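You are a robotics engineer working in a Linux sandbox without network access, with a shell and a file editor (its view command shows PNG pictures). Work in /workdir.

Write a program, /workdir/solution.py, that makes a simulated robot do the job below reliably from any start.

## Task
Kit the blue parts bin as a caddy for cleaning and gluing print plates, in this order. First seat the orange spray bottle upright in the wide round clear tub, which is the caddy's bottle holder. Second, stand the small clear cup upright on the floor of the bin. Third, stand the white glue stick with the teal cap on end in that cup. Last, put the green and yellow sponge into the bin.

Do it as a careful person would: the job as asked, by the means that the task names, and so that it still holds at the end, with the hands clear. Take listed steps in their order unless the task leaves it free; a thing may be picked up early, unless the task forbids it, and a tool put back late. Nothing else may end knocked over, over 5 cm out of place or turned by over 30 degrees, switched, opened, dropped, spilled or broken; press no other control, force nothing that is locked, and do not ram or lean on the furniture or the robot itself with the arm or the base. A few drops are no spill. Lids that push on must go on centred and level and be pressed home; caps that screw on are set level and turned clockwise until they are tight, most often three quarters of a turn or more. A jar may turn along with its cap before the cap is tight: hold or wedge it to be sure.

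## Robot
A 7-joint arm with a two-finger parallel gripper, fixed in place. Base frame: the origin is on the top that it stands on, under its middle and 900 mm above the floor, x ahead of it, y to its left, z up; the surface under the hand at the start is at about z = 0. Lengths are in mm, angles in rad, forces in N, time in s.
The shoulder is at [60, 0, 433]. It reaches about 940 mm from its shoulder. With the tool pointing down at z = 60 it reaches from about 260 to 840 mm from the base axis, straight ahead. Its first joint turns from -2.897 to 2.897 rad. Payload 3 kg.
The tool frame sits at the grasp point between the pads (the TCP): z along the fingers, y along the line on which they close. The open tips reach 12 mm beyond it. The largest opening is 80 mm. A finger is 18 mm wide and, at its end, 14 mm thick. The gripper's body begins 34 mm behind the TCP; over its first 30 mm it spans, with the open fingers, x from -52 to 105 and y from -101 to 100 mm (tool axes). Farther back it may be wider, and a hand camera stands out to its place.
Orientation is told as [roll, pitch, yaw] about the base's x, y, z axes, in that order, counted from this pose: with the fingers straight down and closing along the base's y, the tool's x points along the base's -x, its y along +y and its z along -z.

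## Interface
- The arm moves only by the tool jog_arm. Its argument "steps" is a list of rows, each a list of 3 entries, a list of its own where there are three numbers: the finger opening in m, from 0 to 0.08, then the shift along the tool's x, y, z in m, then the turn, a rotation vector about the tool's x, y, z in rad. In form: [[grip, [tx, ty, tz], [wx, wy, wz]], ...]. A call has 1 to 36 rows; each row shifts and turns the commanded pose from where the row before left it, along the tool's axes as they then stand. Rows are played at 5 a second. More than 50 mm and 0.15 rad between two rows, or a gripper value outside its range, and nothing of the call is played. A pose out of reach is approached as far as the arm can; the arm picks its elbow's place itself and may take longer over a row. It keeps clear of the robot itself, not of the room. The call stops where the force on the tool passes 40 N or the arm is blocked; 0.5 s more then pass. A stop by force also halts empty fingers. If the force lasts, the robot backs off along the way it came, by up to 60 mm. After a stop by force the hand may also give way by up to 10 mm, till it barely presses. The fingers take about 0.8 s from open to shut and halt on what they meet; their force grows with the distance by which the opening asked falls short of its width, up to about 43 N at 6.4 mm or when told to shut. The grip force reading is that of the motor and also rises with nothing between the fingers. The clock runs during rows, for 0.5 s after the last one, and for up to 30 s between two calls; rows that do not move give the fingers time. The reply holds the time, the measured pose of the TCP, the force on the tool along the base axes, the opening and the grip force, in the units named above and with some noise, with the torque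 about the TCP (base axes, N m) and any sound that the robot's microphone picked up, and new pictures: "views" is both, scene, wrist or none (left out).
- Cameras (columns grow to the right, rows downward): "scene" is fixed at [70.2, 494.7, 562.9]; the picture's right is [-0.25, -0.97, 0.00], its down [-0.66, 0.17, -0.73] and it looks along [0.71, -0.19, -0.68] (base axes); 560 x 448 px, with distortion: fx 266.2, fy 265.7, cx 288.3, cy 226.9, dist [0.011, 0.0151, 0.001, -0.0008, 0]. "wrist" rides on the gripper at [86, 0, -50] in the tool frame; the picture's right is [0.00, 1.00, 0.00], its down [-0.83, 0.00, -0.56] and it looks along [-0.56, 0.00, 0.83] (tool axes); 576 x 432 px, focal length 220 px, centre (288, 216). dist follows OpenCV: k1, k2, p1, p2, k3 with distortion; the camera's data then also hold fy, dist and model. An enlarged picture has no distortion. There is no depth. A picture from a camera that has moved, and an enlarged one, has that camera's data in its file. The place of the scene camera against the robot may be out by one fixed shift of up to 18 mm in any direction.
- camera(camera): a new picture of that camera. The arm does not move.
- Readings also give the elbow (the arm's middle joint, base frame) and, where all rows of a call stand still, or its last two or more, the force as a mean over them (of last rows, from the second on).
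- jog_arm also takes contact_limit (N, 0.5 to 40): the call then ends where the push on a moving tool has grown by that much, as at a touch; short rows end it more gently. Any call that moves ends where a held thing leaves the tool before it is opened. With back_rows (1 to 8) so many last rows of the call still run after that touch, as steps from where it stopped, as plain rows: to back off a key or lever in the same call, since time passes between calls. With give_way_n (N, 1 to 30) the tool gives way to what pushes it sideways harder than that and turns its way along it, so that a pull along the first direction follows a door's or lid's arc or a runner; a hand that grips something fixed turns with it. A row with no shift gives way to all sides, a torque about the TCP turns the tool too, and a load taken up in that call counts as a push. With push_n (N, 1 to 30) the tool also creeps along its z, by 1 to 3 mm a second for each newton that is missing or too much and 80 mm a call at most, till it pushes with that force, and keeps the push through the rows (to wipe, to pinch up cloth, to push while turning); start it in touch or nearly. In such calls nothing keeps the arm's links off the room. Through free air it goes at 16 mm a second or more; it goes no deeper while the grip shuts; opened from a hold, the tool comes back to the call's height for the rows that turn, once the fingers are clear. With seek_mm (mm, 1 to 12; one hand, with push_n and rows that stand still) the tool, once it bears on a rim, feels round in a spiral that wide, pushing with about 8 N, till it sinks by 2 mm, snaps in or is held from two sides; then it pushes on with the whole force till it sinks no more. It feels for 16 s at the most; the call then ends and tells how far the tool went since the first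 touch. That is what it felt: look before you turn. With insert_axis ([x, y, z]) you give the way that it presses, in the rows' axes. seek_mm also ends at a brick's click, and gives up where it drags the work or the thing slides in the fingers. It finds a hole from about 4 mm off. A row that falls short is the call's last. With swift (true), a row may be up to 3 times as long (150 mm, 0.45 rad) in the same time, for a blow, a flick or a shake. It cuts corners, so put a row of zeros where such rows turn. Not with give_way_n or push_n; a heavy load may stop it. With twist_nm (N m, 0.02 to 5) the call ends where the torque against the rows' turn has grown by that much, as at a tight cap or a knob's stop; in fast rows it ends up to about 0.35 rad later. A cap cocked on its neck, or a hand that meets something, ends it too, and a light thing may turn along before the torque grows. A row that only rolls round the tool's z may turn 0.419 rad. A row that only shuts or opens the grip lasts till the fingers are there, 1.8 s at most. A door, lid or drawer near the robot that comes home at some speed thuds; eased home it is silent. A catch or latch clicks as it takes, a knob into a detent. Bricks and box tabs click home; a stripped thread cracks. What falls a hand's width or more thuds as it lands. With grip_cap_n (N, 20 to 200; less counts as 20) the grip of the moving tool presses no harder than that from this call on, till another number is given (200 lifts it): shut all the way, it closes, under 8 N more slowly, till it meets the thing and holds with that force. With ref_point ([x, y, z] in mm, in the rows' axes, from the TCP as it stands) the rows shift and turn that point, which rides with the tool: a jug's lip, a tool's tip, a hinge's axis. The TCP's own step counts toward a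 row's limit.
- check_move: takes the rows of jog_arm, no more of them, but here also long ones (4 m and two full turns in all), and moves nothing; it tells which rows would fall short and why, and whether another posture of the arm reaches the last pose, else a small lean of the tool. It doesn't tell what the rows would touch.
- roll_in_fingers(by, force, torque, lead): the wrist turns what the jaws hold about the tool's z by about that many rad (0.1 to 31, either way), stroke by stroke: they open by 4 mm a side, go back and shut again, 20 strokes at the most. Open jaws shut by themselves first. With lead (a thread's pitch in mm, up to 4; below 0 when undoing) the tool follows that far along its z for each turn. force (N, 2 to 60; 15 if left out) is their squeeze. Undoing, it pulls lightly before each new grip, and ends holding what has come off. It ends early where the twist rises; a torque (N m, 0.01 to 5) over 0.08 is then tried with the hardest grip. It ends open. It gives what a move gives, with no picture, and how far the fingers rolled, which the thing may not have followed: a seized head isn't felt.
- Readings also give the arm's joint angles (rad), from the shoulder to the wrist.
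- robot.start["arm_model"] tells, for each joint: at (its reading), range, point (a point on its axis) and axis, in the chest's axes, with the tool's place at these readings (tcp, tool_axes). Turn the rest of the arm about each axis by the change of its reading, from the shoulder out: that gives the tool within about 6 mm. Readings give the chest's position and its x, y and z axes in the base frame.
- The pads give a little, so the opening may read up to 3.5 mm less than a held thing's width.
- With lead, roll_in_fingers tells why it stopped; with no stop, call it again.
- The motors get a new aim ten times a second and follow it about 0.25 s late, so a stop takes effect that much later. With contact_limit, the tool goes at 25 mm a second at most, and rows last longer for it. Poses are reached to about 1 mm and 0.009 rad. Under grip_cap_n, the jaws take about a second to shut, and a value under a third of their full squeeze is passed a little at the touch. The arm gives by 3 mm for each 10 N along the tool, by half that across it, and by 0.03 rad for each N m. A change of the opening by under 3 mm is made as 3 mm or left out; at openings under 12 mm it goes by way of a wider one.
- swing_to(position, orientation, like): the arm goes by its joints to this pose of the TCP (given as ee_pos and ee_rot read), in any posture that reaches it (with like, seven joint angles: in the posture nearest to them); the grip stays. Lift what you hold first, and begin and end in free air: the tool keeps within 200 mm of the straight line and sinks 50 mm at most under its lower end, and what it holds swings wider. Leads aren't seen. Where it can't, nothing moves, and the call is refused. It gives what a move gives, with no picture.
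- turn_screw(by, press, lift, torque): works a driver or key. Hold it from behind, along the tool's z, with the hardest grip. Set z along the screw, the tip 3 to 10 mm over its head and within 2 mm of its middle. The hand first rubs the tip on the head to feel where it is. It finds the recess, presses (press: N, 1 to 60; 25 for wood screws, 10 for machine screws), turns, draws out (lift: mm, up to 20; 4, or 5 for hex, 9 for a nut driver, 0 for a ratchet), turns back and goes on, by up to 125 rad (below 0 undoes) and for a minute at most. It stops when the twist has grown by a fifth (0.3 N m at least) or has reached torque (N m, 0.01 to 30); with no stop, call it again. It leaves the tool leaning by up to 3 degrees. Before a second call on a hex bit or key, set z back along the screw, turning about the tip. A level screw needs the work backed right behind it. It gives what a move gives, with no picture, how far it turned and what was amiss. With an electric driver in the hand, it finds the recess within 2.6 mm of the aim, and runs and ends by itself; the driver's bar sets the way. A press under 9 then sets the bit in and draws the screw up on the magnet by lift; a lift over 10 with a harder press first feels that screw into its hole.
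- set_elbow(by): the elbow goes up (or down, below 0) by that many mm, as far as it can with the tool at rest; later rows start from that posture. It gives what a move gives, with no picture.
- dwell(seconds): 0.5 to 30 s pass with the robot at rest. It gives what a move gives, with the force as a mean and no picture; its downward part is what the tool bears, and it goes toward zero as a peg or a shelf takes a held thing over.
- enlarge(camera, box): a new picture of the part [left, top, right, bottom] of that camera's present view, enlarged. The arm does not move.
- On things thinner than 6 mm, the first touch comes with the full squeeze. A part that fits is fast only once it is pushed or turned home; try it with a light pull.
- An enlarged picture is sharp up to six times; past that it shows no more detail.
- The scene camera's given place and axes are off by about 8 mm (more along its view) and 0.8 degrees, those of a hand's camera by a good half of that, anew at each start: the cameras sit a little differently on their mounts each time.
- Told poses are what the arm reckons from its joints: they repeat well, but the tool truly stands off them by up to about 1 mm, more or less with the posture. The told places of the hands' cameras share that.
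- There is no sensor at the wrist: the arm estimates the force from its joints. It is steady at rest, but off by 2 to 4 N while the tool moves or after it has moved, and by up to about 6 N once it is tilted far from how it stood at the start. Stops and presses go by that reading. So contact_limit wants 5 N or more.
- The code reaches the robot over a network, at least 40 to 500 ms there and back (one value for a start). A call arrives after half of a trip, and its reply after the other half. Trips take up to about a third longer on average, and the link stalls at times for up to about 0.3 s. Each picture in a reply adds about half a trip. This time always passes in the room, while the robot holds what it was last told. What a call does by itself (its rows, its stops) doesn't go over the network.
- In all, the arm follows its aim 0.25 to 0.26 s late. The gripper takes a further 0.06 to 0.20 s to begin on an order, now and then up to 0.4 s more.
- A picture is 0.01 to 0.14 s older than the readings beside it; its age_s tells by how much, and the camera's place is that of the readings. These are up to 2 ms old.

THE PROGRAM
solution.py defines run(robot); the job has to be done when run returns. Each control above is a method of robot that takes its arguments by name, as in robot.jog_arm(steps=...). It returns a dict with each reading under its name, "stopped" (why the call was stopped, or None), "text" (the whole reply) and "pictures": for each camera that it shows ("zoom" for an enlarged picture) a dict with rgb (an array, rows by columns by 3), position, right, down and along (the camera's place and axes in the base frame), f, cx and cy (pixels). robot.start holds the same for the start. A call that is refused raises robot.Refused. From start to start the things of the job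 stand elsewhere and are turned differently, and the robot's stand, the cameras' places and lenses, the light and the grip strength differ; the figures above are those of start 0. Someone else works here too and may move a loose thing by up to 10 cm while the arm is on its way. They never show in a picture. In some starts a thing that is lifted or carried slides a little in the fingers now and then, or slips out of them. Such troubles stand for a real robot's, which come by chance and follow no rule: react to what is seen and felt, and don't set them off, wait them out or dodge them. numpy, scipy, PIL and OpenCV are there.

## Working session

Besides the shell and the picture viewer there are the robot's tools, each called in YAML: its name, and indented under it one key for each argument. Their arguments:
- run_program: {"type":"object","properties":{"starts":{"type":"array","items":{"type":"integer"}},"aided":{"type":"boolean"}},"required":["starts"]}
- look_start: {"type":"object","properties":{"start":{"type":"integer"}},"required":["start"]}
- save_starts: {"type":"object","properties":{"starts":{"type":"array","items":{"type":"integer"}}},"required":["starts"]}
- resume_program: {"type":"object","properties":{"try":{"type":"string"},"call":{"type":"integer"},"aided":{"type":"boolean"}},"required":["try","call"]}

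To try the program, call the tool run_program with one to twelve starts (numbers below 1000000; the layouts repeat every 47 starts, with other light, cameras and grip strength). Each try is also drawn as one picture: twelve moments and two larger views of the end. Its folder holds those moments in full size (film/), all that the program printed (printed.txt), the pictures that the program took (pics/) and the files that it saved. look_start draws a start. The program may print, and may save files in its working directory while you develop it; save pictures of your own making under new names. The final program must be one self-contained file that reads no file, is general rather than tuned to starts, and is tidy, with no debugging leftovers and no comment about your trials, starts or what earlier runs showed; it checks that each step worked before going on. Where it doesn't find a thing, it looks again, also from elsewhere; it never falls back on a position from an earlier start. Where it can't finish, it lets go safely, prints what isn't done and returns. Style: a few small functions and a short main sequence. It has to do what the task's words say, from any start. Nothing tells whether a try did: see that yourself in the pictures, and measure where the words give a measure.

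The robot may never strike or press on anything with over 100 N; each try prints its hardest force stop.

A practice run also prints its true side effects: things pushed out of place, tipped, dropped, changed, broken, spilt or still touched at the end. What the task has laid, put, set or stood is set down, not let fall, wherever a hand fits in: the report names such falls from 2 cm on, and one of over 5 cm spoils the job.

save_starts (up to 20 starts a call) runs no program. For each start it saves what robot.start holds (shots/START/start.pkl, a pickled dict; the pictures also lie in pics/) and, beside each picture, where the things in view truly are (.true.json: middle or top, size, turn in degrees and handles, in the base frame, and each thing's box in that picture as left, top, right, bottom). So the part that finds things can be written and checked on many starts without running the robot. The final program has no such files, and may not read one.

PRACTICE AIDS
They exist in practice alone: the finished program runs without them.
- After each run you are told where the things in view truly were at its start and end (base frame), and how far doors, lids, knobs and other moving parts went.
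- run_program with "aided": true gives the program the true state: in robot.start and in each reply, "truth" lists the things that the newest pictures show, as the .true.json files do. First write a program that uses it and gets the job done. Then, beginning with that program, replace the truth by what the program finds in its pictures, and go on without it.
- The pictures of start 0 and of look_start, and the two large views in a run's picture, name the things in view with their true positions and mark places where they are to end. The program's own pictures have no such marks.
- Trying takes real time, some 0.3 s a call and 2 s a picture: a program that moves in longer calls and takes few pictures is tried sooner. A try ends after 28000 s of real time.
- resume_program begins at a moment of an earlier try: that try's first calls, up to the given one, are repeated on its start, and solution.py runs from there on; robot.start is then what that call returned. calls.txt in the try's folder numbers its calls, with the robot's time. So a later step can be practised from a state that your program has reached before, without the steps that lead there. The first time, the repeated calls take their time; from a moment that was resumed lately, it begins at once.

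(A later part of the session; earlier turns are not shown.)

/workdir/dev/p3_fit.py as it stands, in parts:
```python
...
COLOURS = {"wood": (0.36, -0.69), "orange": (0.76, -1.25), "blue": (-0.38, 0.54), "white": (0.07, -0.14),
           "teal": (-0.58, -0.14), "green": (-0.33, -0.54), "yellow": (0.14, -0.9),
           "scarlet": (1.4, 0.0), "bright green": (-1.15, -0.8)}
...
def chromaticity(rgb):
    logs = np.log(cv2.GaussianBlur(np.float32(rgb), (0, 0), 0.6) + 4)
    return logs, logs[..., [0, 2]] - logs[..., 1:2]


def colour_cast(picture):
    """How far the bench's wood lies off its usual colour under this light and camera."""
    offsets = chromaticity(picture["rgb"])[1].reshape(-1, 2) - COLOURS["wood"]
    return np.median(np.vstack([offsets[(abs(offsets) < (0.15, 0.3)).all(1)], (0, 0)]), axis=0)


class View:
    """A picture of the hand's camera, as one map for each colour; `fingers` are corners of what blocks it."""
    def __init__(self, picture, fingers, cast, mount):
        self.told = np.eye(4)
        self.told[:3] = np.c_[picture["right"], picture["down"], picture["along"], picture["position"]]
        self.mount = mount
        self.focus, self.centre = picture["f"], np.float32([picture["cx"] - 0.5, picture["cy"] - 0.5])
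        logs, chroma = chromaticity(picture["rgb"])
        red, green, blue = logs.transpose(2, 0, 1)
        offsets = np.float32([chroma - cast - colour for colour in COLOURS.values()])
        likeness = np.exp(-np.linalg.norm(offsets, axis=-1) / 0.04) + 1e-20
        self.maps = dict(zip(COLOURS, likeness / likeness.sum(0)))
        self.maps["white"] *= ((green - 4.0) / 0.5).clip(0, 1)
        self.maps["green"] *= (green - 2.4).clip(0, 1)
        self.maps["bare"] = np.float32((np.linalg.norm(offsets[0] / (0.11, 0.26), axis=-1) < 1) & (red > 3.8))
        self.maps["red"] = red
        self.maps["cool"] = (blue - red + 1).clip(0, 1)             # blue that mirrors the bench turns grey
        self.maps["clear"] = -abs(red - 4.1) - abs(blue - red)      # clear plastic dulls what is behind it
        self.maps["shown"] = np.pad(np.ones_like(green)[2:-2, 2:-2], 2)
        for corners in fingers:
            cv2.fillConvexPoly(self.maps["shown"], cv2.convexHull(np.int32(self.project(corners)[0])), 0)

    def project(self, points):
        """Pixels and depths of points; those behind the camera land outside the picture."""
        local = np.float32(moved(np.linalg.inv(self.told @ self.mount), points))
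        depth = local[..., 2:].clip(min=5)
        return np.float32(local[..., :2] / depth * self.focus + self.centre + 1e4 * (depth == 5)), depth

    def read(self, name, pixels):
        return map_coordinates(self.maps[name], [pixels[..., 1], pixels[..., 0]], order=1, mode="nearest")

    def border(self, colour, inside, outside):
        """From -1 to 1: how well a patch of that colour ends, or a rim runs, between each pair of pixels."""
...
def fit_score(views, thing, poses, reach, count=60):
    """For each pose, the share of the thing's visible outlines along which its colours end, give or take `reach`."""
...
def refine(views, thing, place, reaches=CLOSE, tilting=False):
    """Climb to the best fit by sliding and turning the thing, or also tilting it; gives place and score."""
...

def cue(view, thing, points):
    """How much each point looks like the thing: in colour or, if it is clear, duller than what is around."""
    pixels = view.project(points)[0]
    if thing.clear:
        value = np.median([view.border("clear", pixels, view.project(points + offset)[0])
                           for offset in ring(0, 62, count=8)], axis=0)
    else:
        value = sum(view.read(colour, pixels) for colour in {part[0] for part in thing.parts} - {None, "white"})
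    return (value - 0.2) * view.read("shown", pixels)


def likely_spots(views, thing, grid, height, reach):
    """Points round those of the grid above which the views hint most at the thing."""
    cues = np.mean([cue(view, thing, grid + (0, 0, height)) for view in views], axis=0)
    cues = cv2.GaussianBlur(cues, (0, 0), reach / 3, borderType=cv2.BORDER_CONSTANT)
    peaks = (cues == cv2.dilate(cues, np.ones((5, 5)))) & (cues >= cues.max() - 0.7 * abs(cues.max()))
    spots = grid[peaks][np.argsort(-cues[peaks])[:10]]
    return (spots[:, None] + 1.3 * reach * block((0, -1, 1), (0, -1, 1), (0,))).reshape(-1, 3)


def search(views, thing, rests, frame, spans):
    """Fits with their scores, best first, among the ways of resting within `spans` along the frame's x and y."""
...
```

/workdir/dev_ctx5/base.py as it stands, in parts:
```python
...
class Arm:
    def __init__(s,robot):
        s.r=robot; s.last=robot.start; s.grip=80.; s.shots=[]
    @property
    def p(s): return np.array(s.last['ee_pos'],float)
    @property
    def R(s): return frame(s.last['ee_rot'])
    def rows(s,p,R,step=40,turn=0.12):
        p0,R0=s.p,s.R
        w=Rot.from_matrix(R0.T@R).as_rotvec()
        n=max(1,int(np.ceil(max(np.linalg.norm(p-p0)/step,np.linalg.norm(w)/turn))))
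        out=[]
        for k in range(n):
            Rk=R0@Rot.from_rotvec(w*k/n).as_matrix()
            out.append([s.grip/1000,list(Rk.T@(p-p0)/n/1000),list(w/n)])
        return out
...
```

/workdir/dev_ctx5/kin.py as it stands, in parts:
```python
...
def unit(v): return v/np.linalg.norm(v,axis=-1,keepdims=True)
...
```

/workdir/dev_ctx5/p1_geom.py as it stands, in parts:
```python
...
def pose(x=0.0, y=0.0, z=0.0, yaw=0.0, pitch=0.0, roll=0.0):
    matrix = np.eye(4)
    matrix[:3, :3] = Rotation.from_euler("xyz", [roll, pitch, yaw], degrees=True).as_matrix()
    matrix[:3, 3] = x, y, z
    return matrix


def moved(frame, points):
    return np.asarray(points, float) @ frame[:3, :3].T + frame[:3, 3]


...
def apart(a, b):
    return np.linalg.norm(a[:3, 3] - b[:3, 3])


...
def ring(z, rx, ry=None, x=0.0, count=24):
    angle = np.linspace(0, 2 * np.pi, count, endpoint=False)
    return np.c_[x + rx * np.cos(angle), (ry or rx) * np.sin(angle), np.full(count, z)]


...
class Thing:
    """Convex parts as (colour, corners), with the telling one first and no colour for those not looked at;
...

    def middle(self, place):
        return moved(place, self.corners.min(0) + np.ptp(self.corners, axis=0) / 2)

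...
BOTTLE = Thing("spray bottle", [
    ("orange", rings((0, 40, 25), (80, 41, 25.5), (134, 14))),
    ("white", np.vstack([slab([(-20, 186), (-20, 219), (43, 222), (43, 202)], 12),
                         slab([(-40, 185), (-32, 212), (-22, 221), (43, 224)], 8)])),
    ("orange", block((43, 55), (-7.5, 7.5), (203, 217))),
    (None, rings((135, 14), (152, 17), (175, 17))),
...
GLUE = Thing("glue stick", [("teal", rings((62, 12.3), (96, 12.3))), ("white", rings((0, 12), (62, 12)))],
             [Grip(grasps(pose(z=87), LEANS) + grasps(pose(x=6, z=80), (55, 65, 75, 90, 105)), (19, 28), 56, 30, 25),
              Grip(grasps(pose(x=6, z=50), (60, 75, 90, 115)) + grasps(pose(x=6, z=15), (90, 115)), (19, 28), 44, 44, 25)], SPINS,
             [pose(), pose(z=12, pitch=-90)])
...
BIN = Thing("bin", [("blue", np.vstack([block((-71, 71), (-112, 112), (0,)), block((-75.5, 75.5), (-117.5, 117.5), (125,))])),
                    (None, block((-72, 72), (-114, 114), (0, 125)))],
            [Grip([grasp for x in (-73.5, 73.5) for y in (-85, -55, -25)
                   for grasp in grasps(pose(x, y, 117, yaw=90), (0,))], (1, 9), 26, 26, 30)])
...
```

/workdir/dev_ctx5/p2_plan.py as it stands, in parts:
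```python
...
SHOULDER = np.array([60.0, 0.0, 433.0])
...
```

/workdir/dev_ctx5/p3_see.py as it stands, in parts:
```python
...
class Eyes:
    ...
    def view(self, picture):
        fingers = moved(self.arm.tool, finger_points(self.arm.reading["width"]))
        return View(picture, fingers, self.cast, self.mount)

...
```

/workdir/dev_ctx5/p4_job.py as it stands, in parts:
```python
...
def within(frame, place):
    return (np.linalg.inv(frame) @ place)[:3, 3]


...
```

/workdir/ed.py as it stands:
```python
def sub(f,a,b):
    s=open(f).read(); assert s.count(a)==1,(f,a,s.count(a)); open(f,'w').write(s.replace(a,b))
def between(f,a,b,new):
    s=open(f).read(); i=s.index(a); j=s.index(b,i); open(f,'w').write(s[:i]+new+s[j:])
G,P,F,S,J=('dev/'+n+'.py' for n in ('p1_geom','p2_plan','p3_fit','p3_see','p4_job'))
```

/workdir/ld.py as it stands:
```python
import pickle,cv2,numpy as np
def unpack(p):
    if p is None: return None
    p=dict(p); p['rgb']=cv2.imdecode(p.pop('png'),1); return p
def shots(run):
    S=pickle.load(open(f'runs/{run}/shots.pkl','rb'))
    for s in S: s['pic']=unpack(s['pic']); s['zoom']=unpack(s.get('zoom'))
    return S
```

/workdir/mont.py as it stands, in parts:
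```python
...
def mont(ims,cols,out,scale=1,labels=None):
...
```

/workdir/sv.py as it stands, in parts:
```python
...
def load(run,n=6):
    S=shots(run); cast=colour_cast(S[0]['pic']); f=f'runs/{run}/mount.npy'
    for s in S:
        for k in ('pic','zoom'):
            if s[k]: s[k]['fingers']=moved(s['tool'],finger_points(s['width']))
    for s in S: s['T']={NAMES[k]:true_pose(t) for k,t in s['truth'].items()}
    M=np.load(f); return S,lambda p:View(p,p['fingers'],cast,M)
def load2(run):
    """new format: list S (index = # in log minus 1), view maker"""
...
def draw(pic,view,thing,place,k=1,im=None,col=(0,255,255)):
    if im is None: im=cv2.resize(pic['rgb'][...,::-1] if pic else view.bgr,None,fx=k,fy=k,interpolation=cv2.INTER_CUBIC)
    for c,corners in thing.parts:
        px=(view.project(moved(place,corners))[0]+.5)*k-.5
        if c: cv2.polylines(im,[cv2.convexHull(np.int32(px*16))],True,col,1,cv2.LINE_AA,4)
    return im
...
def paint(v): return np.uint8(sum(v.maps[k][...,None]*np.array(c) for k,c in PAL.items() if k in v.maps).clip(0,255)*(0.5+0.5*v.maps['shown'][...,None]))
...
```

```bash
cd /workdir && ./sh.sh 021_start20 021_start23 021_start25 021_start26 021_start29 021_start41; grep -v jog runs/021_start41/log.txt | grep -v elbow | cut -c1-220
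```

```text
=== 021_start20
 | spra t1.0 l1.0 d2.0 G24.0 short-3.0  | cup t1.0 l3.1 d4.2 G4.4 short15.0  | glue t1.1 l3.3 d4.4 G25.0 short2.0  | spon t16.9 l2.6 dinf S23.4[16.9] G42.1 short-3.0  | spon t1.0 l2.6 d3.6 G19.1 short12.0
=== 021_start23
 | spra t1.0 l1.0 d2.0 G23.9 short-3.0  | cup t1.1 l2.6 d4.8 G4.9 short15.0  | glue t1.0 l2.7 d3.7 G24.7 short-2.0  | spon t1.0 l2.6 dinf S9.6[3.4] G41.4 short-3.0  | spon t1.0 l2.6 d3.6 G18.6 short12.0
=== 021_start25
 | spra t1.0 l1.0 d2.0 G23.9 short-3.0  | cup t1.0 l2.6 d3.6 G4.2 short13.0  | glue t1.1 l2.8 d3.9 G24.7 short2.0  | spon t3.0 l2.6 dinf S9.8[3.4] G41.3 short-3.0  | spon t1.0 l2.6 d3.6 G18.7 short12.0
=== 021_start26
 | spra t1.0 l1.0 d2.0 G24.0 short-3.0  | cup t1.1 l2.6 d5.4 G5.4 short17.0  | glue t1.0 l2.7 d3.8 G24.8 STOP(4 {} t=307.9 [335.8, 223.4, 113.1] in row 4: the held thing left the tool;) SLID glue stick  | glue t1.0 l2.7 d3.8 G24.6 SLID glue stick STOP(6 {'contact_limit': 8} t=359.9 [337.0, 224.2, 100.0] in row 5: the force on the tool changed)  | glue t1.0 l2.7 d3.8 G24.8 short0.0  | spon t4.7 l2.6 dinf S11.1[4.7] STOP(1 {'grip_cap_n': 200} t=476.6 [470.7, 180.3, 23.8] in row 1: the held thing left the tool;) STOP(2 {} t=477.5 [470.7, 180.3, 23.8] in row 2: the held thing left the tool;) G41.6 short-3.0  | spon t1.0 l2.6 d3.6 G18.6 short12.0
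=== 021_start29
[#19 conf bin 0.40 e[-4.9, 1.5, 0.0]] G3.1  | spra t1.0 l1.1 d2.2 G24.0 short-3.0  | cup t1.0 l2.6 d3.6 [#31 conf cup 0.03 e[52.2, 38.8, 0.0]] [#34 stud cup 0.02 e[66.1, 40.5, 0.0]]  | cup t1.0 l2.6 d3.6 G4.2 short13.0  | glue t1.0 l2.7 d3.8 G24.5 short0.0  | spon t13.6 l4.2 dinf S21.3[13.6] G41.7 short-3.0  | spon t1.0 l4.2 d5.2 G19.4 short14.0
=== 021_start41
[#13 surv glue -0.00 e[-349.9, -181.9, 0.0]] [#16 stud glue -0.00 e[-349.9, -181.9, 0.0]] [#28 stud glue -0.00 e[-360.8, -370.6, -36.0]] [#31 stud glue 0.00 e[-365.7, -362.1, 0.0]] [#43 stud glue 0.00 e[-256.3, -417.8, -36.0]] [#46 stud glue -0.00 e[-371.6, -380.7, -36.0]]
Stopped: the glue stick is not to be found
Not done: seat the spray bottle in the tub
Not done: stand the cup in the bin
Not done: stand the glue stick in the cup
Not done: put the sponge into the bin
      search bin [([699.0, -295.0, 0.0], np.float64(0.21)), ([699.0, -295.0, 0.0], np.float64(0.21)), ([700.0, -295.0, 0.0], np.float64(0.21)), ([700.0, -295.0, 0.0], np.float64(0.21))]
bin [699.3, -295.3, 0.0] rpy[0.0, 0.0, -95.4] [0.69]
      search bin [([705.0, -306.0, 0.0], np.float64(0.32)), ([705.0, -306.0, 0.0], np.float64(0.32)), ([705.0, -306.0, 0.0], np.float64(0.32)), ([705.0, -306.0, 0.0], np.float64(0.32))]
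bin [705.0, -306.4, 0.0] rpy[0.0, 0.0, -91.0] [0.71]
mount [-2.69  2.07 -1.   -3.55 -1.1   1.91]
      search bin [([700.0, -302.0, 0.0], np.float64(0.45)), ([700.0, -302.0, 0.0], np.float64(0.45)), ([741.0, -343.0, 0.0], np.float64(0.21)), ([741.0, -343.0, 0.0], np.float64(0.21))]
bin [699.8, -301.6, 0.0] rpy[0.0, 0.0, -90.1] [0.75]
      search spray bottle [([403.0, 8.0, 0.0], np.float64(0.46)), ([404.0, 9.0, 0.0], np.float64(0.46)), ([403.0, 8.0, 0.0], np.float64(0.34)), ([403.0, 9.0, 0.0], np.float64(0.34))]
see #13 survey spray bottle 0.46 [403.4, 8.4, 0.0] rpy[0.0, 0.0, 68.2] err [-0.8, -1.6, 0.0] yaw 0.2
      search cup [([891.0, -90.0, 0.0], np.float64(0.59)), ([650.0, -326.0, 0.0], np.float64(0.24)), ([131.0, -12.0, 0.0], np.float64(0.2)), ([421.0, -51.0, 0.0], np.float64(0.15))]
see #13 survey cup 0.59 [891.4, -90.1, 0.0] rpy[0.0, 0.0, 10.4] err [0.4, -1.1, 0.0]
      search glue stick [([-40.0, -170.0, 0.0], np.float64(-0.0)), ([-40.0, -170.0, 0.0], np.float64(-0.0)), ([-28.0, -158.0, 0.0], np.float64(-0.0)), ([1011.0, -391.0, 0.0], np.float64(-0.0))]
see #13 survey glue stick -0.00 [-39.9, -169.9, 0.0] rpy[0.0, 0.0, 0.0] err [-349.9, -181.9, 0.0]
see #16 study glue stick -0.00 [-39.9, -169.9, 0.0] rpy[0.0, 0.0, 0.0] err [-349.9, -181.9, 0.0]
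      search glue stick [([-190.0, -53.0, 12.0], np.float64(0.0)), ([151.0, -258.0, 12.0], np.float64(0.0)), ([-151.0, -49.0, 0.0], np.float64(0.0)), ([145.0, -319.0, 0.0], np.float64(0.0))]
see #16 near by glue stick 0.00 [-189.9, -52.8, 12.0] rpy[1.4, -90.0, 0.0] err [-547.9, -66.0, -36.0]
see #16 tilted glue stick 0.00 [-179.0, -51.5, 11.5] rpy[17.3, -81.0, -9.3] err [-536.0, -70.3, -29.4]
see #16 tilted glue stick 0.00 [162.3, -259.7, 16.5] rpy[108.1, -65.6, -103.2] err [-195.2, -274.5, -37.6]
see #16 tilted glue stick 0.00 [-133.4, -95.7, 58.1] rpy[-71.0, -18.0, 7.1] err [-453.8, -63.3, 24.9]
      search glue stick [([-90.0, -334.0, 12.0], np.float64(0.0)), ([-43.0, -353.0, 0.0], np.float64(0.0)), ([-22.0, 169.0, 0.0], np.float64(0.0)), ([1011.0, -384.0, 0.0], np.float64(-0.0))]
see #28 study glue stick -0.00 [-98.8, -359.4, 12.0] rpy[-179.1, -90.0, 0.0] err [-360.8, -370.6, -36.0]
      search glue stick [([-234.0, -247.0, 12.0], np.float64(0.0)), ([-188.0, -303.0, 12.0], np.float64(0.0)), ([-148.0, -283.0, 12.0], np.float64(0.0)), ([-187.0, -562.0, 0.0], np.float64(0.0))]
see #28 near by glue stick 0.00 [-233.6, -247.1, 12.0] rpy[-179.8, -90.0, 0.0] err [-495.6, -259.0, -36.0]
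see #28 tilted glue stick 0.00 [-233.9, -246.2, 7.6] rpy[158.5, -69.3, 30.2] err [-498.9, -252.4, -56.2]
see #28 tilted glue stick 0.00 [-169.2, -284.0, 81.6] rpy[-163.8, -30.5, 80.8] err [-488.7, -270.8, -6.1]
see #28 tilted glue stick -0.00 [-140.2, -272.6, 37.6] rpy[-143.5, -66.8, 116.2] err [-491.5, -265.4, -25.6]
see #31 study glue stick 0.00 [-55.7, -350.1, 0.0] rpy[0.0, 0.0, 56.7] err [-365.7, -362.1, 0.0]
      search glue stick [([-232.0, -246.0, 12.0], np.float64(0.0)), ([-188.0, -298.0, 12.0], np.float64(0.0)), ([-149.0, -282.0, 12.0], np.float64(0.0)), ([-185.0, -557.0, 12.0], np.float64(0.0))]
see #31 near by glue stick 0.00 [-231.6, -245.6, 12.0] rpy[179.5, -90.0, 0.0] err [-493.6, -258.1, -36.0]
see #31 tilted glue stick 0.00 [-214.7, -258.4, 49.6] rpy[-139.3, -8.1, -58.6] err [-495.4, -258.4, -34.5]
see #31 tilted glue stick 0.00 [-169.3, -289.6, 55.0] rpy[-149.6, -40.3, 64.1] err [-489.4, -266.9, -24.6]
see #31 tilted glue stick -0.00 [-139.1, -267.4, 24.1] rpy[-171.5, -82.1, 150.9] err [-493.6, -262.6, -30.4]
      search glue stick [([68.0, -409.0, 12.0], np.float64(0.0)), ([-84.0, -345.0, 12.0], np.float64(0.0)), ([33.0, -304.0, 12.0], np.float64(0.0)), ([1011.0, -361.0, 0.0], np.float64(0.0))]
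see #43 study glue stick 0.00 [65.1, -452.4, 12.0] rpy[-76.2, -90.0, 0.0] err [-256.3, -417.8, -36.0]
      search glue stick [([150.0, -558.0, 0.0], np.float64(0.0)), ([-140.0, -533.0, 0.0], np.float64(0.0)), ([172.0, -197.0, 0.0], np.float64(0.0)), ([-45.0, -282.0, 12.0], np.float64(-0.0))]
see #43 near by glue stick 0.00 [150.1, -557.4, 0.0] rpy[0.0, 0.0, -20.1] err [-159.9, -569.4, 0.0]
see #43 tilted glue stick 0.00 [136.1, -526.5, 15.0] rpy[6.9, 60.8, -64.8] err [-161.4, -578.6, -9.7]
see #43 tilted glue stick -0.00 [-94.1, -528.2, -5.0] rpy[-43.8, -45.5, 58.6] err [-445.3, -544.0, -28.7]
see #43 tilted glue stick 0.00 [219.0, -199.8, 29.6] rpy[-41.0, 42.3, 123.1] err [-130.7, -208.6, 8.4]
see #46 study glue stick -0.00 [-108.8, -360.0, 12.0] rpy[169.6, -90.0, 0.0] err [-371.6, -380.7, -36.0]
      search glue stick [([-149.0, -239.0, 12.0], np.float64(0.0)), ([-147.0, -239.0, 12.0], np.float64(0.0)), ([-183.0, -252.0, 0.0], np.float64(0.0)), ([-201.0, -239.0, 12.0], np.float64(0.0))]
see #46 near by glue stick 0.00 [-149.2, -239.3, 12.0] rpy[0.2, -90.0, 0.0] err [-507.2, -251.5, -36.0]
see #46 tilted glue stick 0.00 [-141.6, -237.0, 6.2] rpy[-5.7, -73.9, 13.0] err [-497.4, -254.7, -28.5]
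see #46 tilted glue stick 0.00 [-140.5, -237.1, 6.0] rpy[47.4, -71.1, -43.8] err [-497.1, -253.3, -31.4]
see #46 tilted glue stick -0.00 [-141.9, -262.9, 78.8] rpy[-92.8, -25.4, 88.3] err [-499.7, -272.5, 28.7]
```

View /workdir/runs/021_start41/film.png

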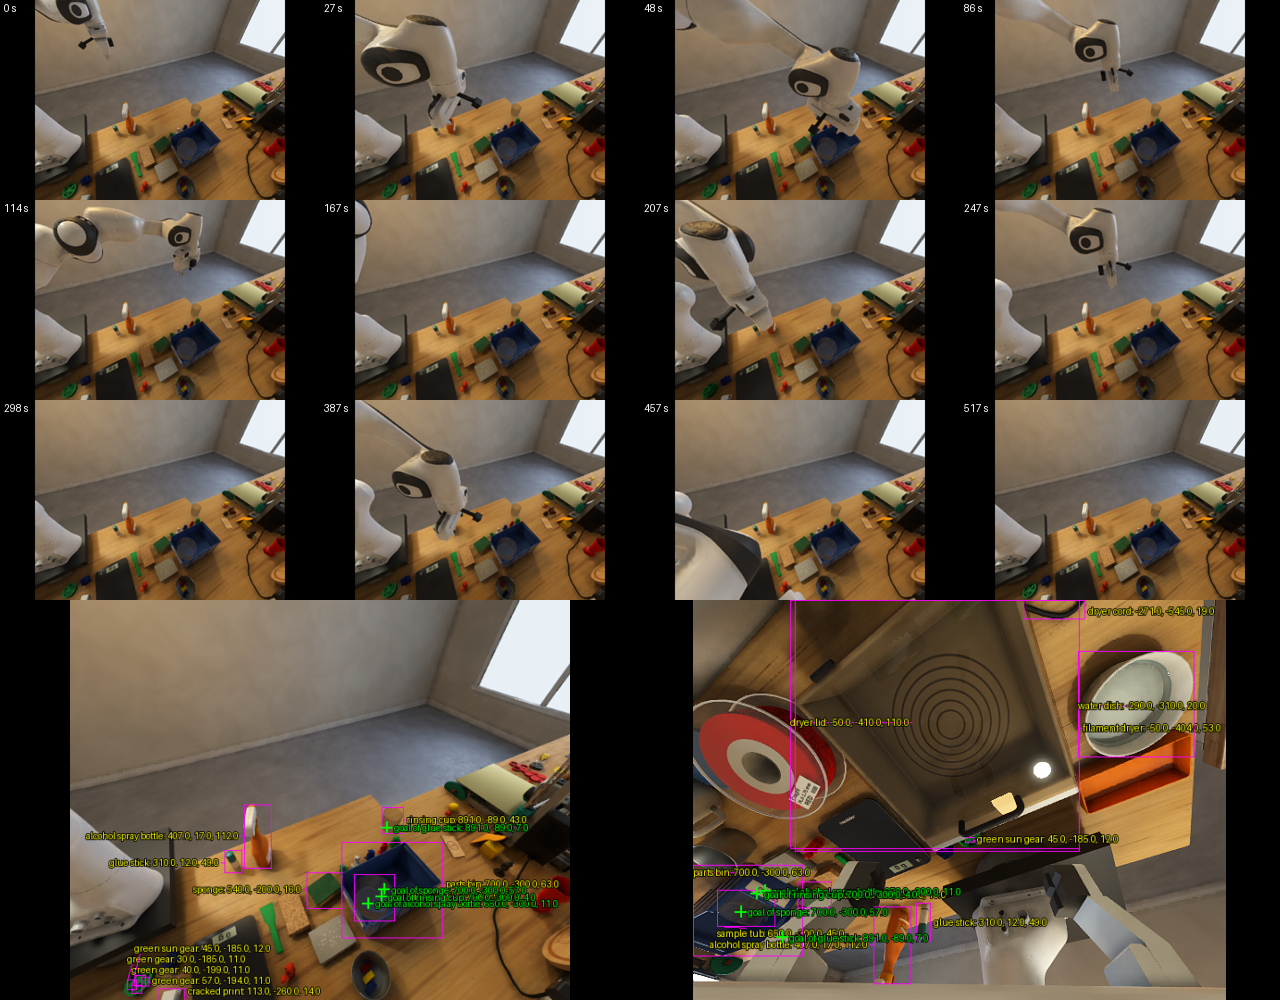

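```bash
cd /workdir && cat > t26.py <<'E'
from sv import *
run=sys.argv[1]
S,V=load2(run)
T=[s for s in S if 'T' in s and GLUE in s['T']][0]['T'][GLUE]
print(T[:3,3], 'cast', colour_cast(unpack(S[0]['pic'])), colour_cast(dict(rgb=cv2.imread(f'runs/{run}/pics/000_wrist.png')[...,::-1])) if os.path.exists(f'runs/{run}/pics/000_wrist.png') else None)
tiles=[]
views=[]
for i in range(12):
    v=V(i); views.append(v); px,d=v.project(moved(T,[(0,0,80)])); x,y=px[0].astype(int)
    if 30<x<546 and 30<y<402:
        lg,ch=chromaticity(v.bgr[...,::-1])
        print(i,(x,y),v.bgr[y,x][::-1],ch[y,x].round(2),{k:round(float(v.maps[k][y,x]),2) for k in COLOURS if v.maps[k][y,x]>0.05}, round(float(fit_score([v],GLUE,T[None],2.5)[0]),2))
        tiles.append(np.vstack([cv2.resize(a[y-30:y+30,x-30:x+30],None,fx=2.5,fy=2.5,interpolation=cv2.INTER_NEAREST) for a in (v.bgr,paint(v))]))
cv2.imwrite('m.png',np.hstack(tiles))
print(refine(views,GLUE,T)[1])
E
python t26.py 021_start41
```

```text
[310.  12.   0.] cast [ 0.03184237 -0.03349691] [ 0.0286075  -0.02902132]
0 (np.int64(197), np.int64(39)) [ 63 112  94] [-0.54 -0.17] {'teal': 1.0} 0.19
1 (np.int64(412), np.int64(140)) [ 60 115  96] [-0.6  -0.18] {'teal': 1.0} 0.14
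2 (np.int64(255), np.int64(240)) [40 66 52] [-0.46 -0.24] {'teal': 1.0} 0.01
3 (np.int64(287), np.int64(334)) [38 55 39] [-0.35 -0.32] {'teal': 0.51, 'green': 0.49} 0.08
6 (np.int64(126), np.int64(109)) [ 66 119 103] [-0.56 -0.14] {'teal': 1.0} 0.31
7 (np.int64(448), np.int64(38)) [ 55 109  90] [-0.65 -0.18] {'teal': 1.0} 0.17
8 (np.int64(310), np.int64(271)) [158  82   8] [ 0.63 -1.96] {'orange': 1.0} 0.0
9 (np.int64(328), np.int64(333)) [163  77  34] [ 0.73 -0.75] {'wood': 0.99} -0.0
0.10921668783630858
```

View /workdir/m.png

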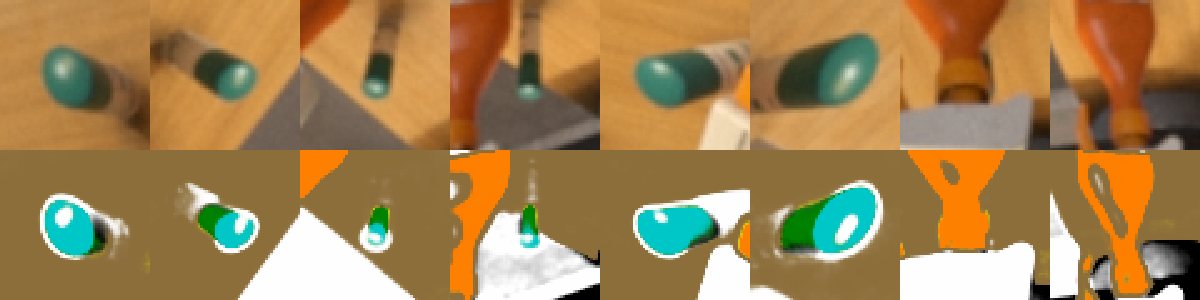

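```bash
cd /workdir && ls shots | tr '\n' ' '; ls shots/41 shots/41/pics; cat ld.py mont.py; python - <<'E'
import json
d=json.load(open([f for f in __import__('glob').glob('shots/41/pics/*scene*.true.json')][0]))
L=d if isinstance(d,list) else d.get('things') or d
for t in L:
    if 'glue' in t['name']: print(t)
E
```

```text
0 1 10 11 12 13 14 15 16 17 18 19 2 20 21 22 23 24 25 26 27 28 29 3 30 31 32 33 34 35 36 37 38 39 4 40 41 42 43 44 45 46 5 6 7 8 9 shots/41:
pics
start.pkl

shots/41/pics:
000_scene.json
000_scene.png
000_scene.true.json
000_wrist.json
000_wrist.png
000_wrist.true.json
import pickle,cv2,numpy as np
def unpack(p):
    if p is None: return None
    p=dict(p); p['rgb']=cv2.imdecode(p.pop('png'),1); return p
def shots(run):
    S=pickle.load(open(f'runs/{run}/shots.pkl','rb'))
    for s in S: s['pic']=unpack(s['pic']); s['zoom']=unpack(s.get('zoom'))
    return S
import sys,cv2,numpy as np
def mont(ims,cols,out,scale=1,labels=None):
    h=max(i.shape[0] for i in ims);w=max(i.shape[1] for i in ims)
    rows=(len(ims)+cols-1)//cols
    M=np.zeros((rows*h,cols*w,3),np.uint8)
    for k,i in enumerate(ims):
        i=i.copy()
        if labels: cv2.putText(i,str(labels[k]),(4,18),0,0.6,(0,255,255),2)
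        M[k//cols*h:k//cols*h+i.shape[0],k%cols*w:k%cols*w+i.shape[1]]=i
    if scale!=1: M=cv2.resize(M,None,fx=scale,fy=scale,interpolation=cv2.INTER_AREA if scale<1 else cv2.INTER_CUBIC)
    cv2.imwrite(out,M)
if __name__=='__main__':
    out,cols,scale=sys.argv[1],int(sys.argv[2]),float(sys.argv[3])
    mont([cv2.imread(p) for p in sys.argv[4:]],cols,out,scale,[p.replace('/pics','')[-22:] for p in sys.argv[4:]])
{'name': 'glue stick', 'centre': [310.0, 12.0, 49.0], 'size': [25.0, 24.0, 97.0], 'yaw': 118.0, 'tilt': 0, 'foot_top_z': [0.0, 97.0], 'box': [173, 280, 192, 305]}
```

```bash
cd /workdir && cat > t27.py <<'E'
from sv import *
import json
ids=[int(a) for a in sys.argv[1:]] or sorted(int(d) for d in os.listdir('shots'))
tiles=[];lab=[]
for k in ids:
    d=json.load(open(f'shots/{k}/pics/000_scene.true.json')); L=d if isinstance(d,list) else d.get('things')
    im=cv2.imread(f'shots/{k}/pics/000_scene.png')
    t=[t for t in L if t['name']=='glue stick']
    if not t: continue
    l,tp,r,b=t[0]['box']; x,y=(l+r)//2,(tp+b)//2
    im=cv2.copyMakeBorder(im,30,30,30,30,cv2.BORDER_CONSTANT)
    tiles.append(cv2.resize(im[y+30-22:y+30+22,x+30-16:x+30+16],None,fx=3.2,fy=3.2,interpolation=cv2.INTER_CUBIC)); lab.append(k)
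mont(tiles,12,'m.png',1,lab)
E
python t27.py
```

```text
(no output)
```

View /workdir/m.png

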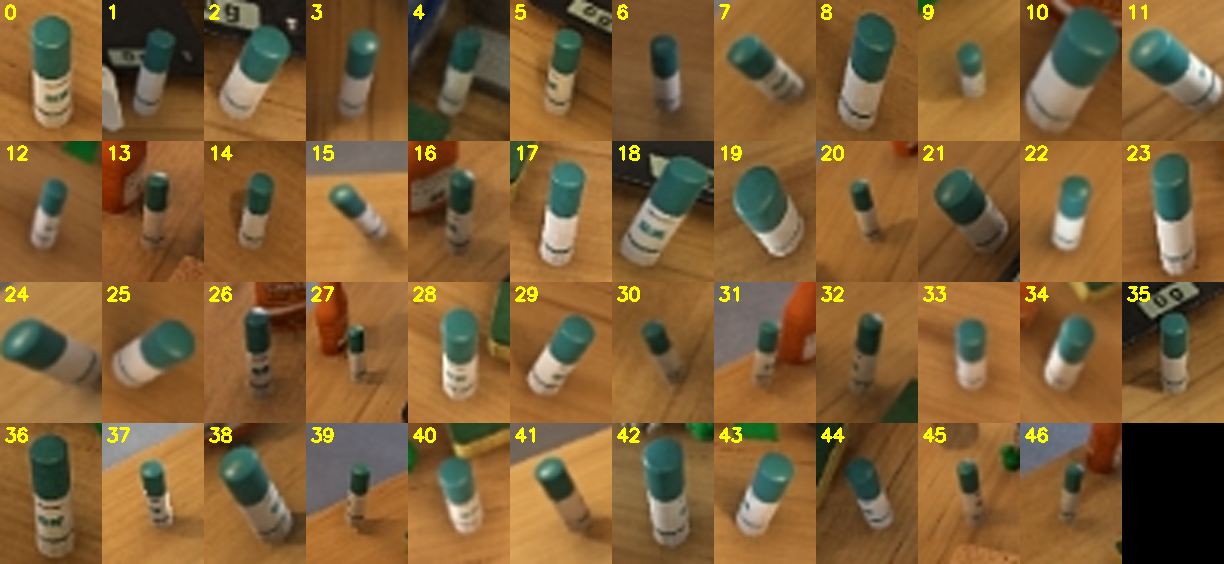

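```bash
cd /workdir && cat > t28.py <<'E'
from sv import *
rows=[]
for run in sorted(os.listdir('runs')):
    if run[:3] not in ('016','017','018','021'): continue
    S,V=load2(run)
    T=[s for s in S if 'T' in s and GLUE in s['T']][0]['T'][GLUE]
    cast=colour_cast(unpack(S[0]['pic']))
    cap=[];body=[];wood=[]
    for i in range(12):
        v=V(i); cam=(v.told)[:3,3]; d=cam-T[:3,3]; 
        if np.hypot(*d[:2])<0.45*d[2]: continue
        u=unit(d*[1,1,0]); lg,ch=chromaticity(v.bgr[...,::-1]); f=np.dstack([ch-cast,lg[...,1]])
        def at(p):
            px=v.project(p[None])[0][0]; x,y=px.round().astype(int)
            return f[y,x] if 3<x<572 and 3<y<428 and v.maps['shown'][y,x] else None
        a,b=at(T[:3,3]+12*u+[0,0,75]),at(T[:3,3]+12*u+[0,0,50])
        if a is None or b is None or a[0]>-0.1: continue
        cap.append(a);body.append(b)
    cap=np.array(cap);body=np.array(body)
    if len(cap): print(run,len(cap),'cap',np.median(cap,0).round(2),'body',np.median(body,0).round(2),'worst body',body[body[:,1].argmin()].round(2),'worst cap',cap[cap[:,1].argmin()].round(2))
E
python t28.py
```

```text
016_start10 4 cap [-0.7  -0.04  4.63] body [ 0.04 -0.06  5.25] worst body [ 0.13 -0.15  4.88] worst cap [-0.56 -0.09  4.3 ]
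016_start21 4 cap [-0.8  -0.09  4.47] body [ 0.05 -0.12  5.05] worst body [ 0.05 -0.13  5.28] worst cap [-0.77 -0.11  4.63]
016_start27 4 cap [-0.71 -0.04  4.65] body [ 0.06 -0.07  5.26] worst body [ 0.13 -0.14  4.97] worst cap [-0.44 -0.14  4.39]
016_start42 9 cap [-0.58 -0.22  4.24] body [ 0.14 -0.25  4.88] worst body [ 0.17 -0.3   4.88] worst cap [-0.52 -0.31  4.24]
017_start1 5 cap [-0.83  0.05  4.39] body [0.   0.   5.16] worst body [ 0.03 -0.02  5.17] worst cap [-0.84  0.03  4.45]
017_start11 4 cap [-0.83 -0.06  4.96] body [ 0.03 -0.1   5.51] worst body [ 0.01 -0.11  5.49] worst cap [-0.85 -0.08  5.  ]
017_start2 4 cap [-0.76 -0.09  4.56] body [ 0.04 -0.11  5.24] worst body [ 0.06 -0.13  5.21] worst cap [-0.72 -0.13  4.55]
017_start4 7 cap [-0.72 -0.12  4.2 ] body [ 0.1  -0.15  4.84] worst body [ 0.13 -0.25  4.94] worst cap [-0.6  -0.27  4.2 ]
017_start8 6 cap [-0.6  -0.05  4.  ] body [ 0.13 -0.11  4.58] worst body [ 0.24 -0.3   4.3 ] worst cap [-0.42 -0.27  3.64]
017_start9 6 cap [-0.48 -0.15  4.07] body [ 0.16 -0.17  4.83] worst body [ 0.24 -0.37  4.6 ] worst cap [-0.29 -0.34  3.86]
018_start11 5 cap [-0.84 -0.06  4.98] body [ 0.03 -0.09  5.52] worst body [ 0.02 -0.11  5.45] worst cap [-0.84 -0.08  5.07]
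018_start13 8 cap [-0.67 -0.03  4.58] body [ 0.04 -0.07  5.15] worst body [ 0.2  -0.3   4.84] worst cap [-0.29 -0.3   4.18]
018_start15 7 cap [-0.66  0.02  4.35] body [ 0.05 -0.02  5.05] worst body [ 0.23 -0.29  4.59] worst cap [-0.17 -0.31  3.89]
018_start16 4 cap [-0.79 -0.07  4.98] body [ 0.02 -0.07  5.5 ] worst body [ 0.02 -0.1   5.43] worst cap [-0.7  -0.11  4.74]
018_start18 5 cap [-0.72 -0.04  4.32] body [ 0.06 -0.06  5.  ] worst body [ 0.09 -0.1   4.95] worst cap [-0.64 -0.07  4.24]
018_start19 8 cap [-0.59 -0.18  4.56] body [ 0.15 -0.22  5.25] worst body [ 0.34 -0.56  5.18] worst cap [-0.38 -0.31  4.31]
021_start20 5 cap [-0.59 -0.05  4.16] body [ 0.1  -0.08  4.9 ] worst body [ 0.23 -0.24  4.59] worst cap [-0.41 -0.19  3.93]
021_start23 8 cap [-0.56 -0.21  4.42] body [ 0.18 -0.24  5.07] worst body [ 0.29 -0.38  4.96] worst cap [-0.35 -0.3   4.26]
021_start25 6 cap [-0.68 -0.03  4.49] body [ 0.07 -0.08  5.15] worst body [ 0.1  -0.16  5.19] worst cap [-0.63 -0.11  4.19]
021_start26 4 cap [-0.47 -0.23  4.1 ] body [ 0.17 -0.24  4.83] worst body [ 0.18 -0.27  4.8 ] worst cap [-0.45 -0.27  4.05]
021_start29 7 cap [-0.7  -0.1   4.71] body [ 0.06 -0.13  5.37] worst body [ 0.18 -0.29  4.88] worst cap [-0.24 -0.27  4.2 ]
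021_start41 4 cap [-0.34 -0.38  4.04] body [ 0.27 -0.39  4.75] worst body [ 0.3  -0.43  4.72] worst cap [-0.23 -0.4   4.04]
```

```bash
cd /workdir && cat t22.py; cat > t29.py <<'E'
# variants of the colour maps: survey search + fit error
from sv import *
import re
old_init=View.__init__
def variant(mode):
    def init(self,picture,fingers,cast,mount):
        old_init(self,picture,fingers,cast,mount)
        logs,chroma=chromaticity(picture['rgb']); chroma=chroma-cast
        if 'g' in mode: self.maps['teal']=self.maps['teal']+self.maps['green']
        if 'w' in mode: self.maps['white']=self.maps['white']+np.float32(self.maps['wood']*((chroma[...,1]+0.62)/0.2).clip(0,1))
        if 'h' in mode: self.maps['white']=self.maps['white']+np.float32(0.7*self.maps['wood']*((chroma[...,1]+0.62)/0.2).clip(0,1))
    View.__init__=init
runs=[r for r in sorted(os.listdir('runs')) if r[:3] in ('016','017','018','021')]
for run in runs:
    S,V=load2(run); out=run[4:]
    T0=[s for s in S if 'T' in s and GLUE in s['T'] and BOTTLE in s['T'] and BIN in s['T']][0]['T']
    B=T0[BIN]; B=B@pose(yaw=180*(within(B,pose(*SHOULDER))[1]>0)); side=np.sign(within(B,pose(*SHOULDER))[0])
    for mode in sys.argv[1:]:
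        variant(mode); views=[V(i) for i in range(12)]
        fits=search(views,GLUE,GLUE.rests[:1],B@pose(200*side,-220),(270,520))
        good=[f[1] for f in fits if apart(f[0],T0[GLUE])<12]; bad=[f[1] for f in fits if apart(f[0],T0[GLUE])>=25]
        p,sb=refine(views,BOTTLE,T0[BOTTLE])
        out+=f" | {mode}: {max(good,default=0):.2f}/{max(bad,default=0):.2f} e{apart(fits[0][0],T0[GLUE]):.1f} b{sb:.2f} e{apart(p,T0[BOTTLE]):.1f}"
    print(out,flush=True)
E
time python t29.py - g gw gh
```

```text
from sv import *
for run in sys.argv[1:]:
    S,V=load2(run); n=[i for i,s in enumerate(S) if s['tag']=='mount'][0]; views=[V(i) for i in range(n)]; T=S[n-1]['T']; B=T[BIN]
    B=B@pose(yaw=180*(within(B,pose(*SHOULDER))[1]>0)); ns=near_side({BIN:B}); out=[]
    for thing in (CUP,BOTTLE,GLUE,SPONGE,TUB):
        t0=time.time()
        f=search(views,thing,thing.rests[:1+(thing is SPONGE)],B@pose(200*ns,-220),(270,520)) if thing is not TUB else search(views, TUB, [pose(z=FLOOR)], B, (20, 60))
        ok=[np.hypot(*(thing.middle(p)-thing.middle(T[thing]))[:2])<8 for p,s in f]
        out.append(f"{thing.name[:4]} {time.time()-t0:.0f}s "+' '.join(f"{'T' if o else 'F'}{s:.2f}" for o,(p,s) in list(zip(ok,f))[:1]+[(o,x) for o,x in list(zip(ok,f))[1:] if o!=ok[0]][:1]))
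    print(run,' | '.join(out),flush=True)
start10 | -: 0.47/0.00 e1.5 b0.49 e2.9 | g: 0.00/0.04 e218.8 b0.49 e2.9 | gw: 0.00/0.03 e211.8 b0.49 e2.5 | gh: 0.00/0.03 e211.8 b0.49 e2.5
start21 | -: 0.60/0.00 e2.5 b0.48 e2.3 | g: 0.62/0.04 e1.9 b0.48 e2.3 | gw: 0.58/0.04 e1.9 b0.48 e2.3 | gh: 0.59/0.04 e1.9 b0.48 e2.3
start27 | -: 0.42/0.00 e1.6 b0.50 e1.9 | g: 0.00/0.04 e314.1 b0.50 e1.9 | gw: 0.00/0.04 e314.4 b0.50 e1.9 | gh: 0.00/0.04 e314.5 b0.50 e1.9
start42 | -: 0.54/0.00 e1.5 b0.45 e2.0 | g: 0.64/0.04 e0.7 b0.45 e2.0 | gw: 0.62/0.04 e0.4 b0.44 e2.1 | gh: 0.62/0.04 e0.5 b0.45 e2.1
start1 | -: 0.60/0.00 e2.1 b0.43 e1.5 | g: 0.61/0.04 e2.0 b0.43 e1.5 | gw: 0.54/0.04 e2.0 b0.43 e1.2 | gh: 0.56/0.04 e2.0 b0.43 e1.2
start11 | -: 0.62/0.00 e1.4 b0.46 e1.9 | g: 0.64/0.04 e0.8 b0.46 e1.9 | gw: 0.62/0.04 e0.8 b0.46 e2.1 | gh: 0.62/0.04 e0.8 b0.46 e2.0
start2 | -: 0.55/0.00 e1.2 b0.47 e2.3 | g: 0.60/0.02 e1.2 b0.47 e2.3 | gw: 0.57/0.03 e1.2 b0.48 e2.2 | gh: 0.58/0.03 e1.2 b0.48 e2.2
start4 | -: 0.58/0.00 e1.5 b0.46 e2.8 | g: 0.63/0.04 e1.5 b0.46 e2.8 | gw: 0.62/0.04 e1.5 b0.47 e2.6 | gh: 0.62/0.04 e1.5 b0.47 e2.6
start8 | -: 0.43/0.00 e2.7 b0.50 e0.1 | g: 0.49/0.04 e2.2 b0.50 e0.1 | gw: 0.48/0.04 e2.1 b0.50 e0.0 | gh: 0.48/0.04 e2.1 b0.50 e0.0
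start9 | -: 0.50/0.00 e2.3 b0.54 e2.0 | g: 0.57/0.05 e2.1 b0.54 e2.0 | gw: 0.56/0.05 e1.8 b0.54 e1.7 | gh: 0.56/0.05 e2.2 b0.54 e1.7
start11 | -: 0.64/0.00 e1.4 b0.46 e1.9 | g: 0.66/0.03 e0.8 b0.46 e1.9 | gw: 0.63/0.03 e0.8 b0.46 e1.9 | gh: 0.64/0.03 e0.8 b0.46 e1.9
start13 | -: 0.44/0.00 e1.9 b0.47 e0.6 | g: 0.00/0.05 e93.1 b0.47 e0.6 | gw: 0.00/0.05 e93.2 b0.47 e0.5 | gh: 0.00/0.05 e93.1 b0.47 e0.4
start15 | -: 0.44/0.00 e2.8 b0.46 e1.3 | g: 0.46/0.03 e2.6 b0.46 e1.3 | gw: 0.41/0.03 e3.1 b0.46 e1.2 | gh: 0.42/0.03 e2.6 b0.46 e1.2
start16 | -: 0.58/0.00 e2.5 b0.39 e0.9 | g: 0.00/0.03 e268.5 b0.39 e0.9 | gw: 0.00/0.03 e268.2 b0.40 e0.5 | gh: 0.00/0.03 e268.5 b0.40 e0.5
start18 | -: 0.56/0.00 e1.3 b0.51 e1.9 | g: 0.59/0.04 e1.3 b0.51 e1.9 | gw: 0.53/0.04 e1.6 b0.51 e1.7 | gh: 0.55/0.04 e1.3 b0.51 e1.7
start19 | -: 0.45/0.00 e1.1 b0.43 e2.0 | g: 0.51/0.04 e1.0 b0.43 e2.0 | gw: 0.45/0.04 e1.7 b0.43 e1.9 | gh: 0.47/0.04 e1.3 b0.43 e2.0
start20 | -: 0.50/0.00 e1.7 b0.53 e1.6 | g: 0.53/0.04 e1.7 b0.53 e1.6 | gw: 0.49/0.04 e1.5 b0.53 e1.3 | gh: 0.50/0.04 e1.7 b0.53 e1.3
start23 | -: 0.49/0.00 e2.1 b0.45 e1.9 | g: 0.54/0.03 e2.2 b0.45 e1.9 | gw: 0.53/0.03 e2.5 b0.44 e1.9 | gh: 0.53/0.03 e2.2 b0.44 e1.9
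start25 | -: 0.55/0.00 e0.5 b0.51 e1.1 | g: 0.62/0.04 e0.5 b0.51 e1.1 | gw: 0.61/0.04 e1.1 b0.52 e1.1 | gh: 0.61/0.04 e0.5 b0.52 e1.1
start26 | -: 0.43/0.00 e1.5 b0.53 e1.6 | g: 0.00/0.04 e159.1 b0.53 e1.6 | gw: 0.00/0.04 e158.5 b0.53 e1.6 | gh: 0.00/0.04 e159.1 b0.53 e1.6
start29 | -: 0.53/0.00 e2.4 b0.51 e3.3 | g: 0.58/0.04 e2.3 b0.51 e3.3 | gw: 0.55/0.04 e1.6 b0.51 e3.3 | gh: 0.56/0.04 e1.6 b0.51 e3.3
start41 | -: 0.00/0.00 e414.3 b0.46 e1.5 | g: 0.00/0.04 e303.4 b0.46 e1.5 | gw: 0.00/0.04 e298.7 b0.45 e1.7 | gh: 0.00/0.04 e298.7 b0.45 e1.7
real	4m12.161s
user	4m10.426s
sys	0m1.392s
```

```bash
cd /workdir && python - <<'E'
from ed import *
between(F,'def cue(','def likely_spots','''def cue(view, thing, points):
    """How much each point stands out from what is round it as the thing does: in colour or, if clear, by dullness."""
    colours = {part[0] for part in thing.parts} - {None, "white", "rim"}
    pixels = view.project(points)[0]
    around = [view.project(points + offset)[0] for offset in ring(0, 0.9 * thing.breadth, count=8)]
    if thing.clear:
        value = np.median([view.border("clear", pixels, other) for other in around], axis=0)
    else:
        value = sum(view.read(colour, pixels) - np.median(view.read(colour, np.array(around)), axis=0) for colour in colours)
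    return (value - 0.2) * view.read("shown", pixels)


''')
sub(G,'''    def middle(self, place):''','''    @property
    def breadth(self):
        return np.ptp(self.parts[0][1][:, :2], axis=0).max()

    def middle(self, place):''')
E
python - <<'E'
s=open('/workdir/t29.py').read()
s=s.replace("b{sb:.2f} e{apart(p,T0[BOTTLE]):.1f}","t{refine(views,GLUE,T0[GLUE])[1]:.2f}").replace("        p,sb=refine(views,BOTTLE,T0[BOTTLE])\n","")
s=s.replace("for run in runs:","for run in [r for r in runs if r.split('start')[1] in ('10','27','13','16','26','41','15','8','19')]:")
open('/workdir/t29.py','w').write(s)
E
time python t29.py - g gw
```

```text
start10 | -: 0.47/0.00 e1.8 t0.47 | g: 0.49/0.00 e1.5 t0.49 | gw: 0.46/0.00 e1.5 t0.46
start27 | -: 0.42/0.00 e1.6 t0.42 | g: 0.51/0.00 e1.4 t0.51 | gw: 0.51/0.00 e1.8 t0.51
start8 | -: 0.43/0.00 e2.7 t0.43 | g: 0.49/0.00 e2.2 t0.49 | gw: 0.48/0.00 e2.1 t0.47
start13 | -: 0.44/0.00 e1.9 t0.43 | g: 0.49/0.00 e1.9 t0.48 | gw: 0.44/0.00 e1.1 t0.44
start15 | -: 0.44/0.00 e2.8 t0.44 | g: 0.46/0.00 e2.6 t0.46 | gw: 0.41/0.00 e3.1 t0.40
start16 | -: 0.58/0.00 e2.5 t0.58 | g: 0.61/0.00 e2.3 t0.61 | gw: 0.57/0.00 e2.3 t0.57
start19 | -: 0.45/0.00 e1.1 t0.45 | g: 0.51/0.00 e1.0 t0.51 | gw: 0.45/0.00 e1.7 t0.45
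start26 | -: 0.43/0.00 e1.5 t0.43 | g: 0.51/0.00 e1.5 t0.51 | gw: 0.51/0.00 e1.8 t0.51
start41 | -: 0.00/0.00 e414.3 t0.11 | g: 0.15/0.00 e1.3 t0.14 | gw: 0.23/0.00 e0.9 t0.23
real	1m15.974s
user	1m15.277s
sys	0m0.691s
```

```bash
cd /workdir && python - <<'E'
from ed import *
sub(F,'''        self.maps["bare"] =''','''        self.maps["teal"] += self.maps["green"]                     # light off the bench turns it green
        self.maps["bare"] =''')
E
cat > t26.py <<'E'
from sv import *
run=sys.argv[1]
S,V=load2(run)
T=[s for s in S if 'T' in s and GLUE in s['T']][0]['T'][GLUE]
tiles=[]
views=[V(i) for i in range(12)]
T,sc=refine(views,GLUE,T); print(sc)
for i,v in enumerate(views):
    px,d=v.project(moved(T,[(0,0,60)])); x,y=px[0].astype(int)
    print(i,x,y,d.round(),[round(float(fit_score([v],Thing('',p),T[None],r)[0]),2) for r in (2.5,5) for p in (GLUE.parts,GLUE.parts[:1])])
    if 0<x<576 and 0<y<432:
        k=4
        a=draw(None,v,GLUE,T,k); b=draw(None,v,GLUE,T,k,im=cv2.resize(paint(v),None,fx=k,fy=k,interpolation=cv2.INTER_NEAREST),col=(0,0,255))
        tiles.append(np.vstack([cv2.copyMakeBorder(q,200,200,200,200,cv2.BORDER_CONSTANT)[y*k+200-120:y*k+200+120,x*k+200-80:x*k+200+80] for q in (a,b)]))
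cv2.imwrite('m.png',np.hstack(tiles))
E
python t26.py 021_start41
```

```text
0.14312261972152163
0 203 40 [[301.]] [0.19, 0.29, 0.3, 0.41]
1 405 138 [[372.]] [0.21, 0.28, 0.32, 0.47]
2 255 234 [[488.]] [0.12, 0.23, 0.17, 0.31]
3 287 326 [[587.]] [0.16, 0.29, 0.2, 0.37]
4 691 -46 [[215.]] [0.0, 0.0, 0.0, 0.0]
5 -104 -61 [[213.]] [0.0, 0.0, 0.0, 0.0]
6 137 107 [[312.]] [0.34, 0.34, 0.48, 0.52]
7 436 42 [[269.]] [0.23, 0.36, 0.32, 0.52]
8 309 263 [[481.]] [0.0, -0.0, 0.0, -0.0]
9 327 326 [[623.]] [-0.0, -0.0, -0.0, -0.0]
10 870 -355 [[148.]] [0.0, 0.0, 0.0, 0.0]
11 -121 38 [[270.]] [0.0, 0.0, 0.0, 0.0]
```

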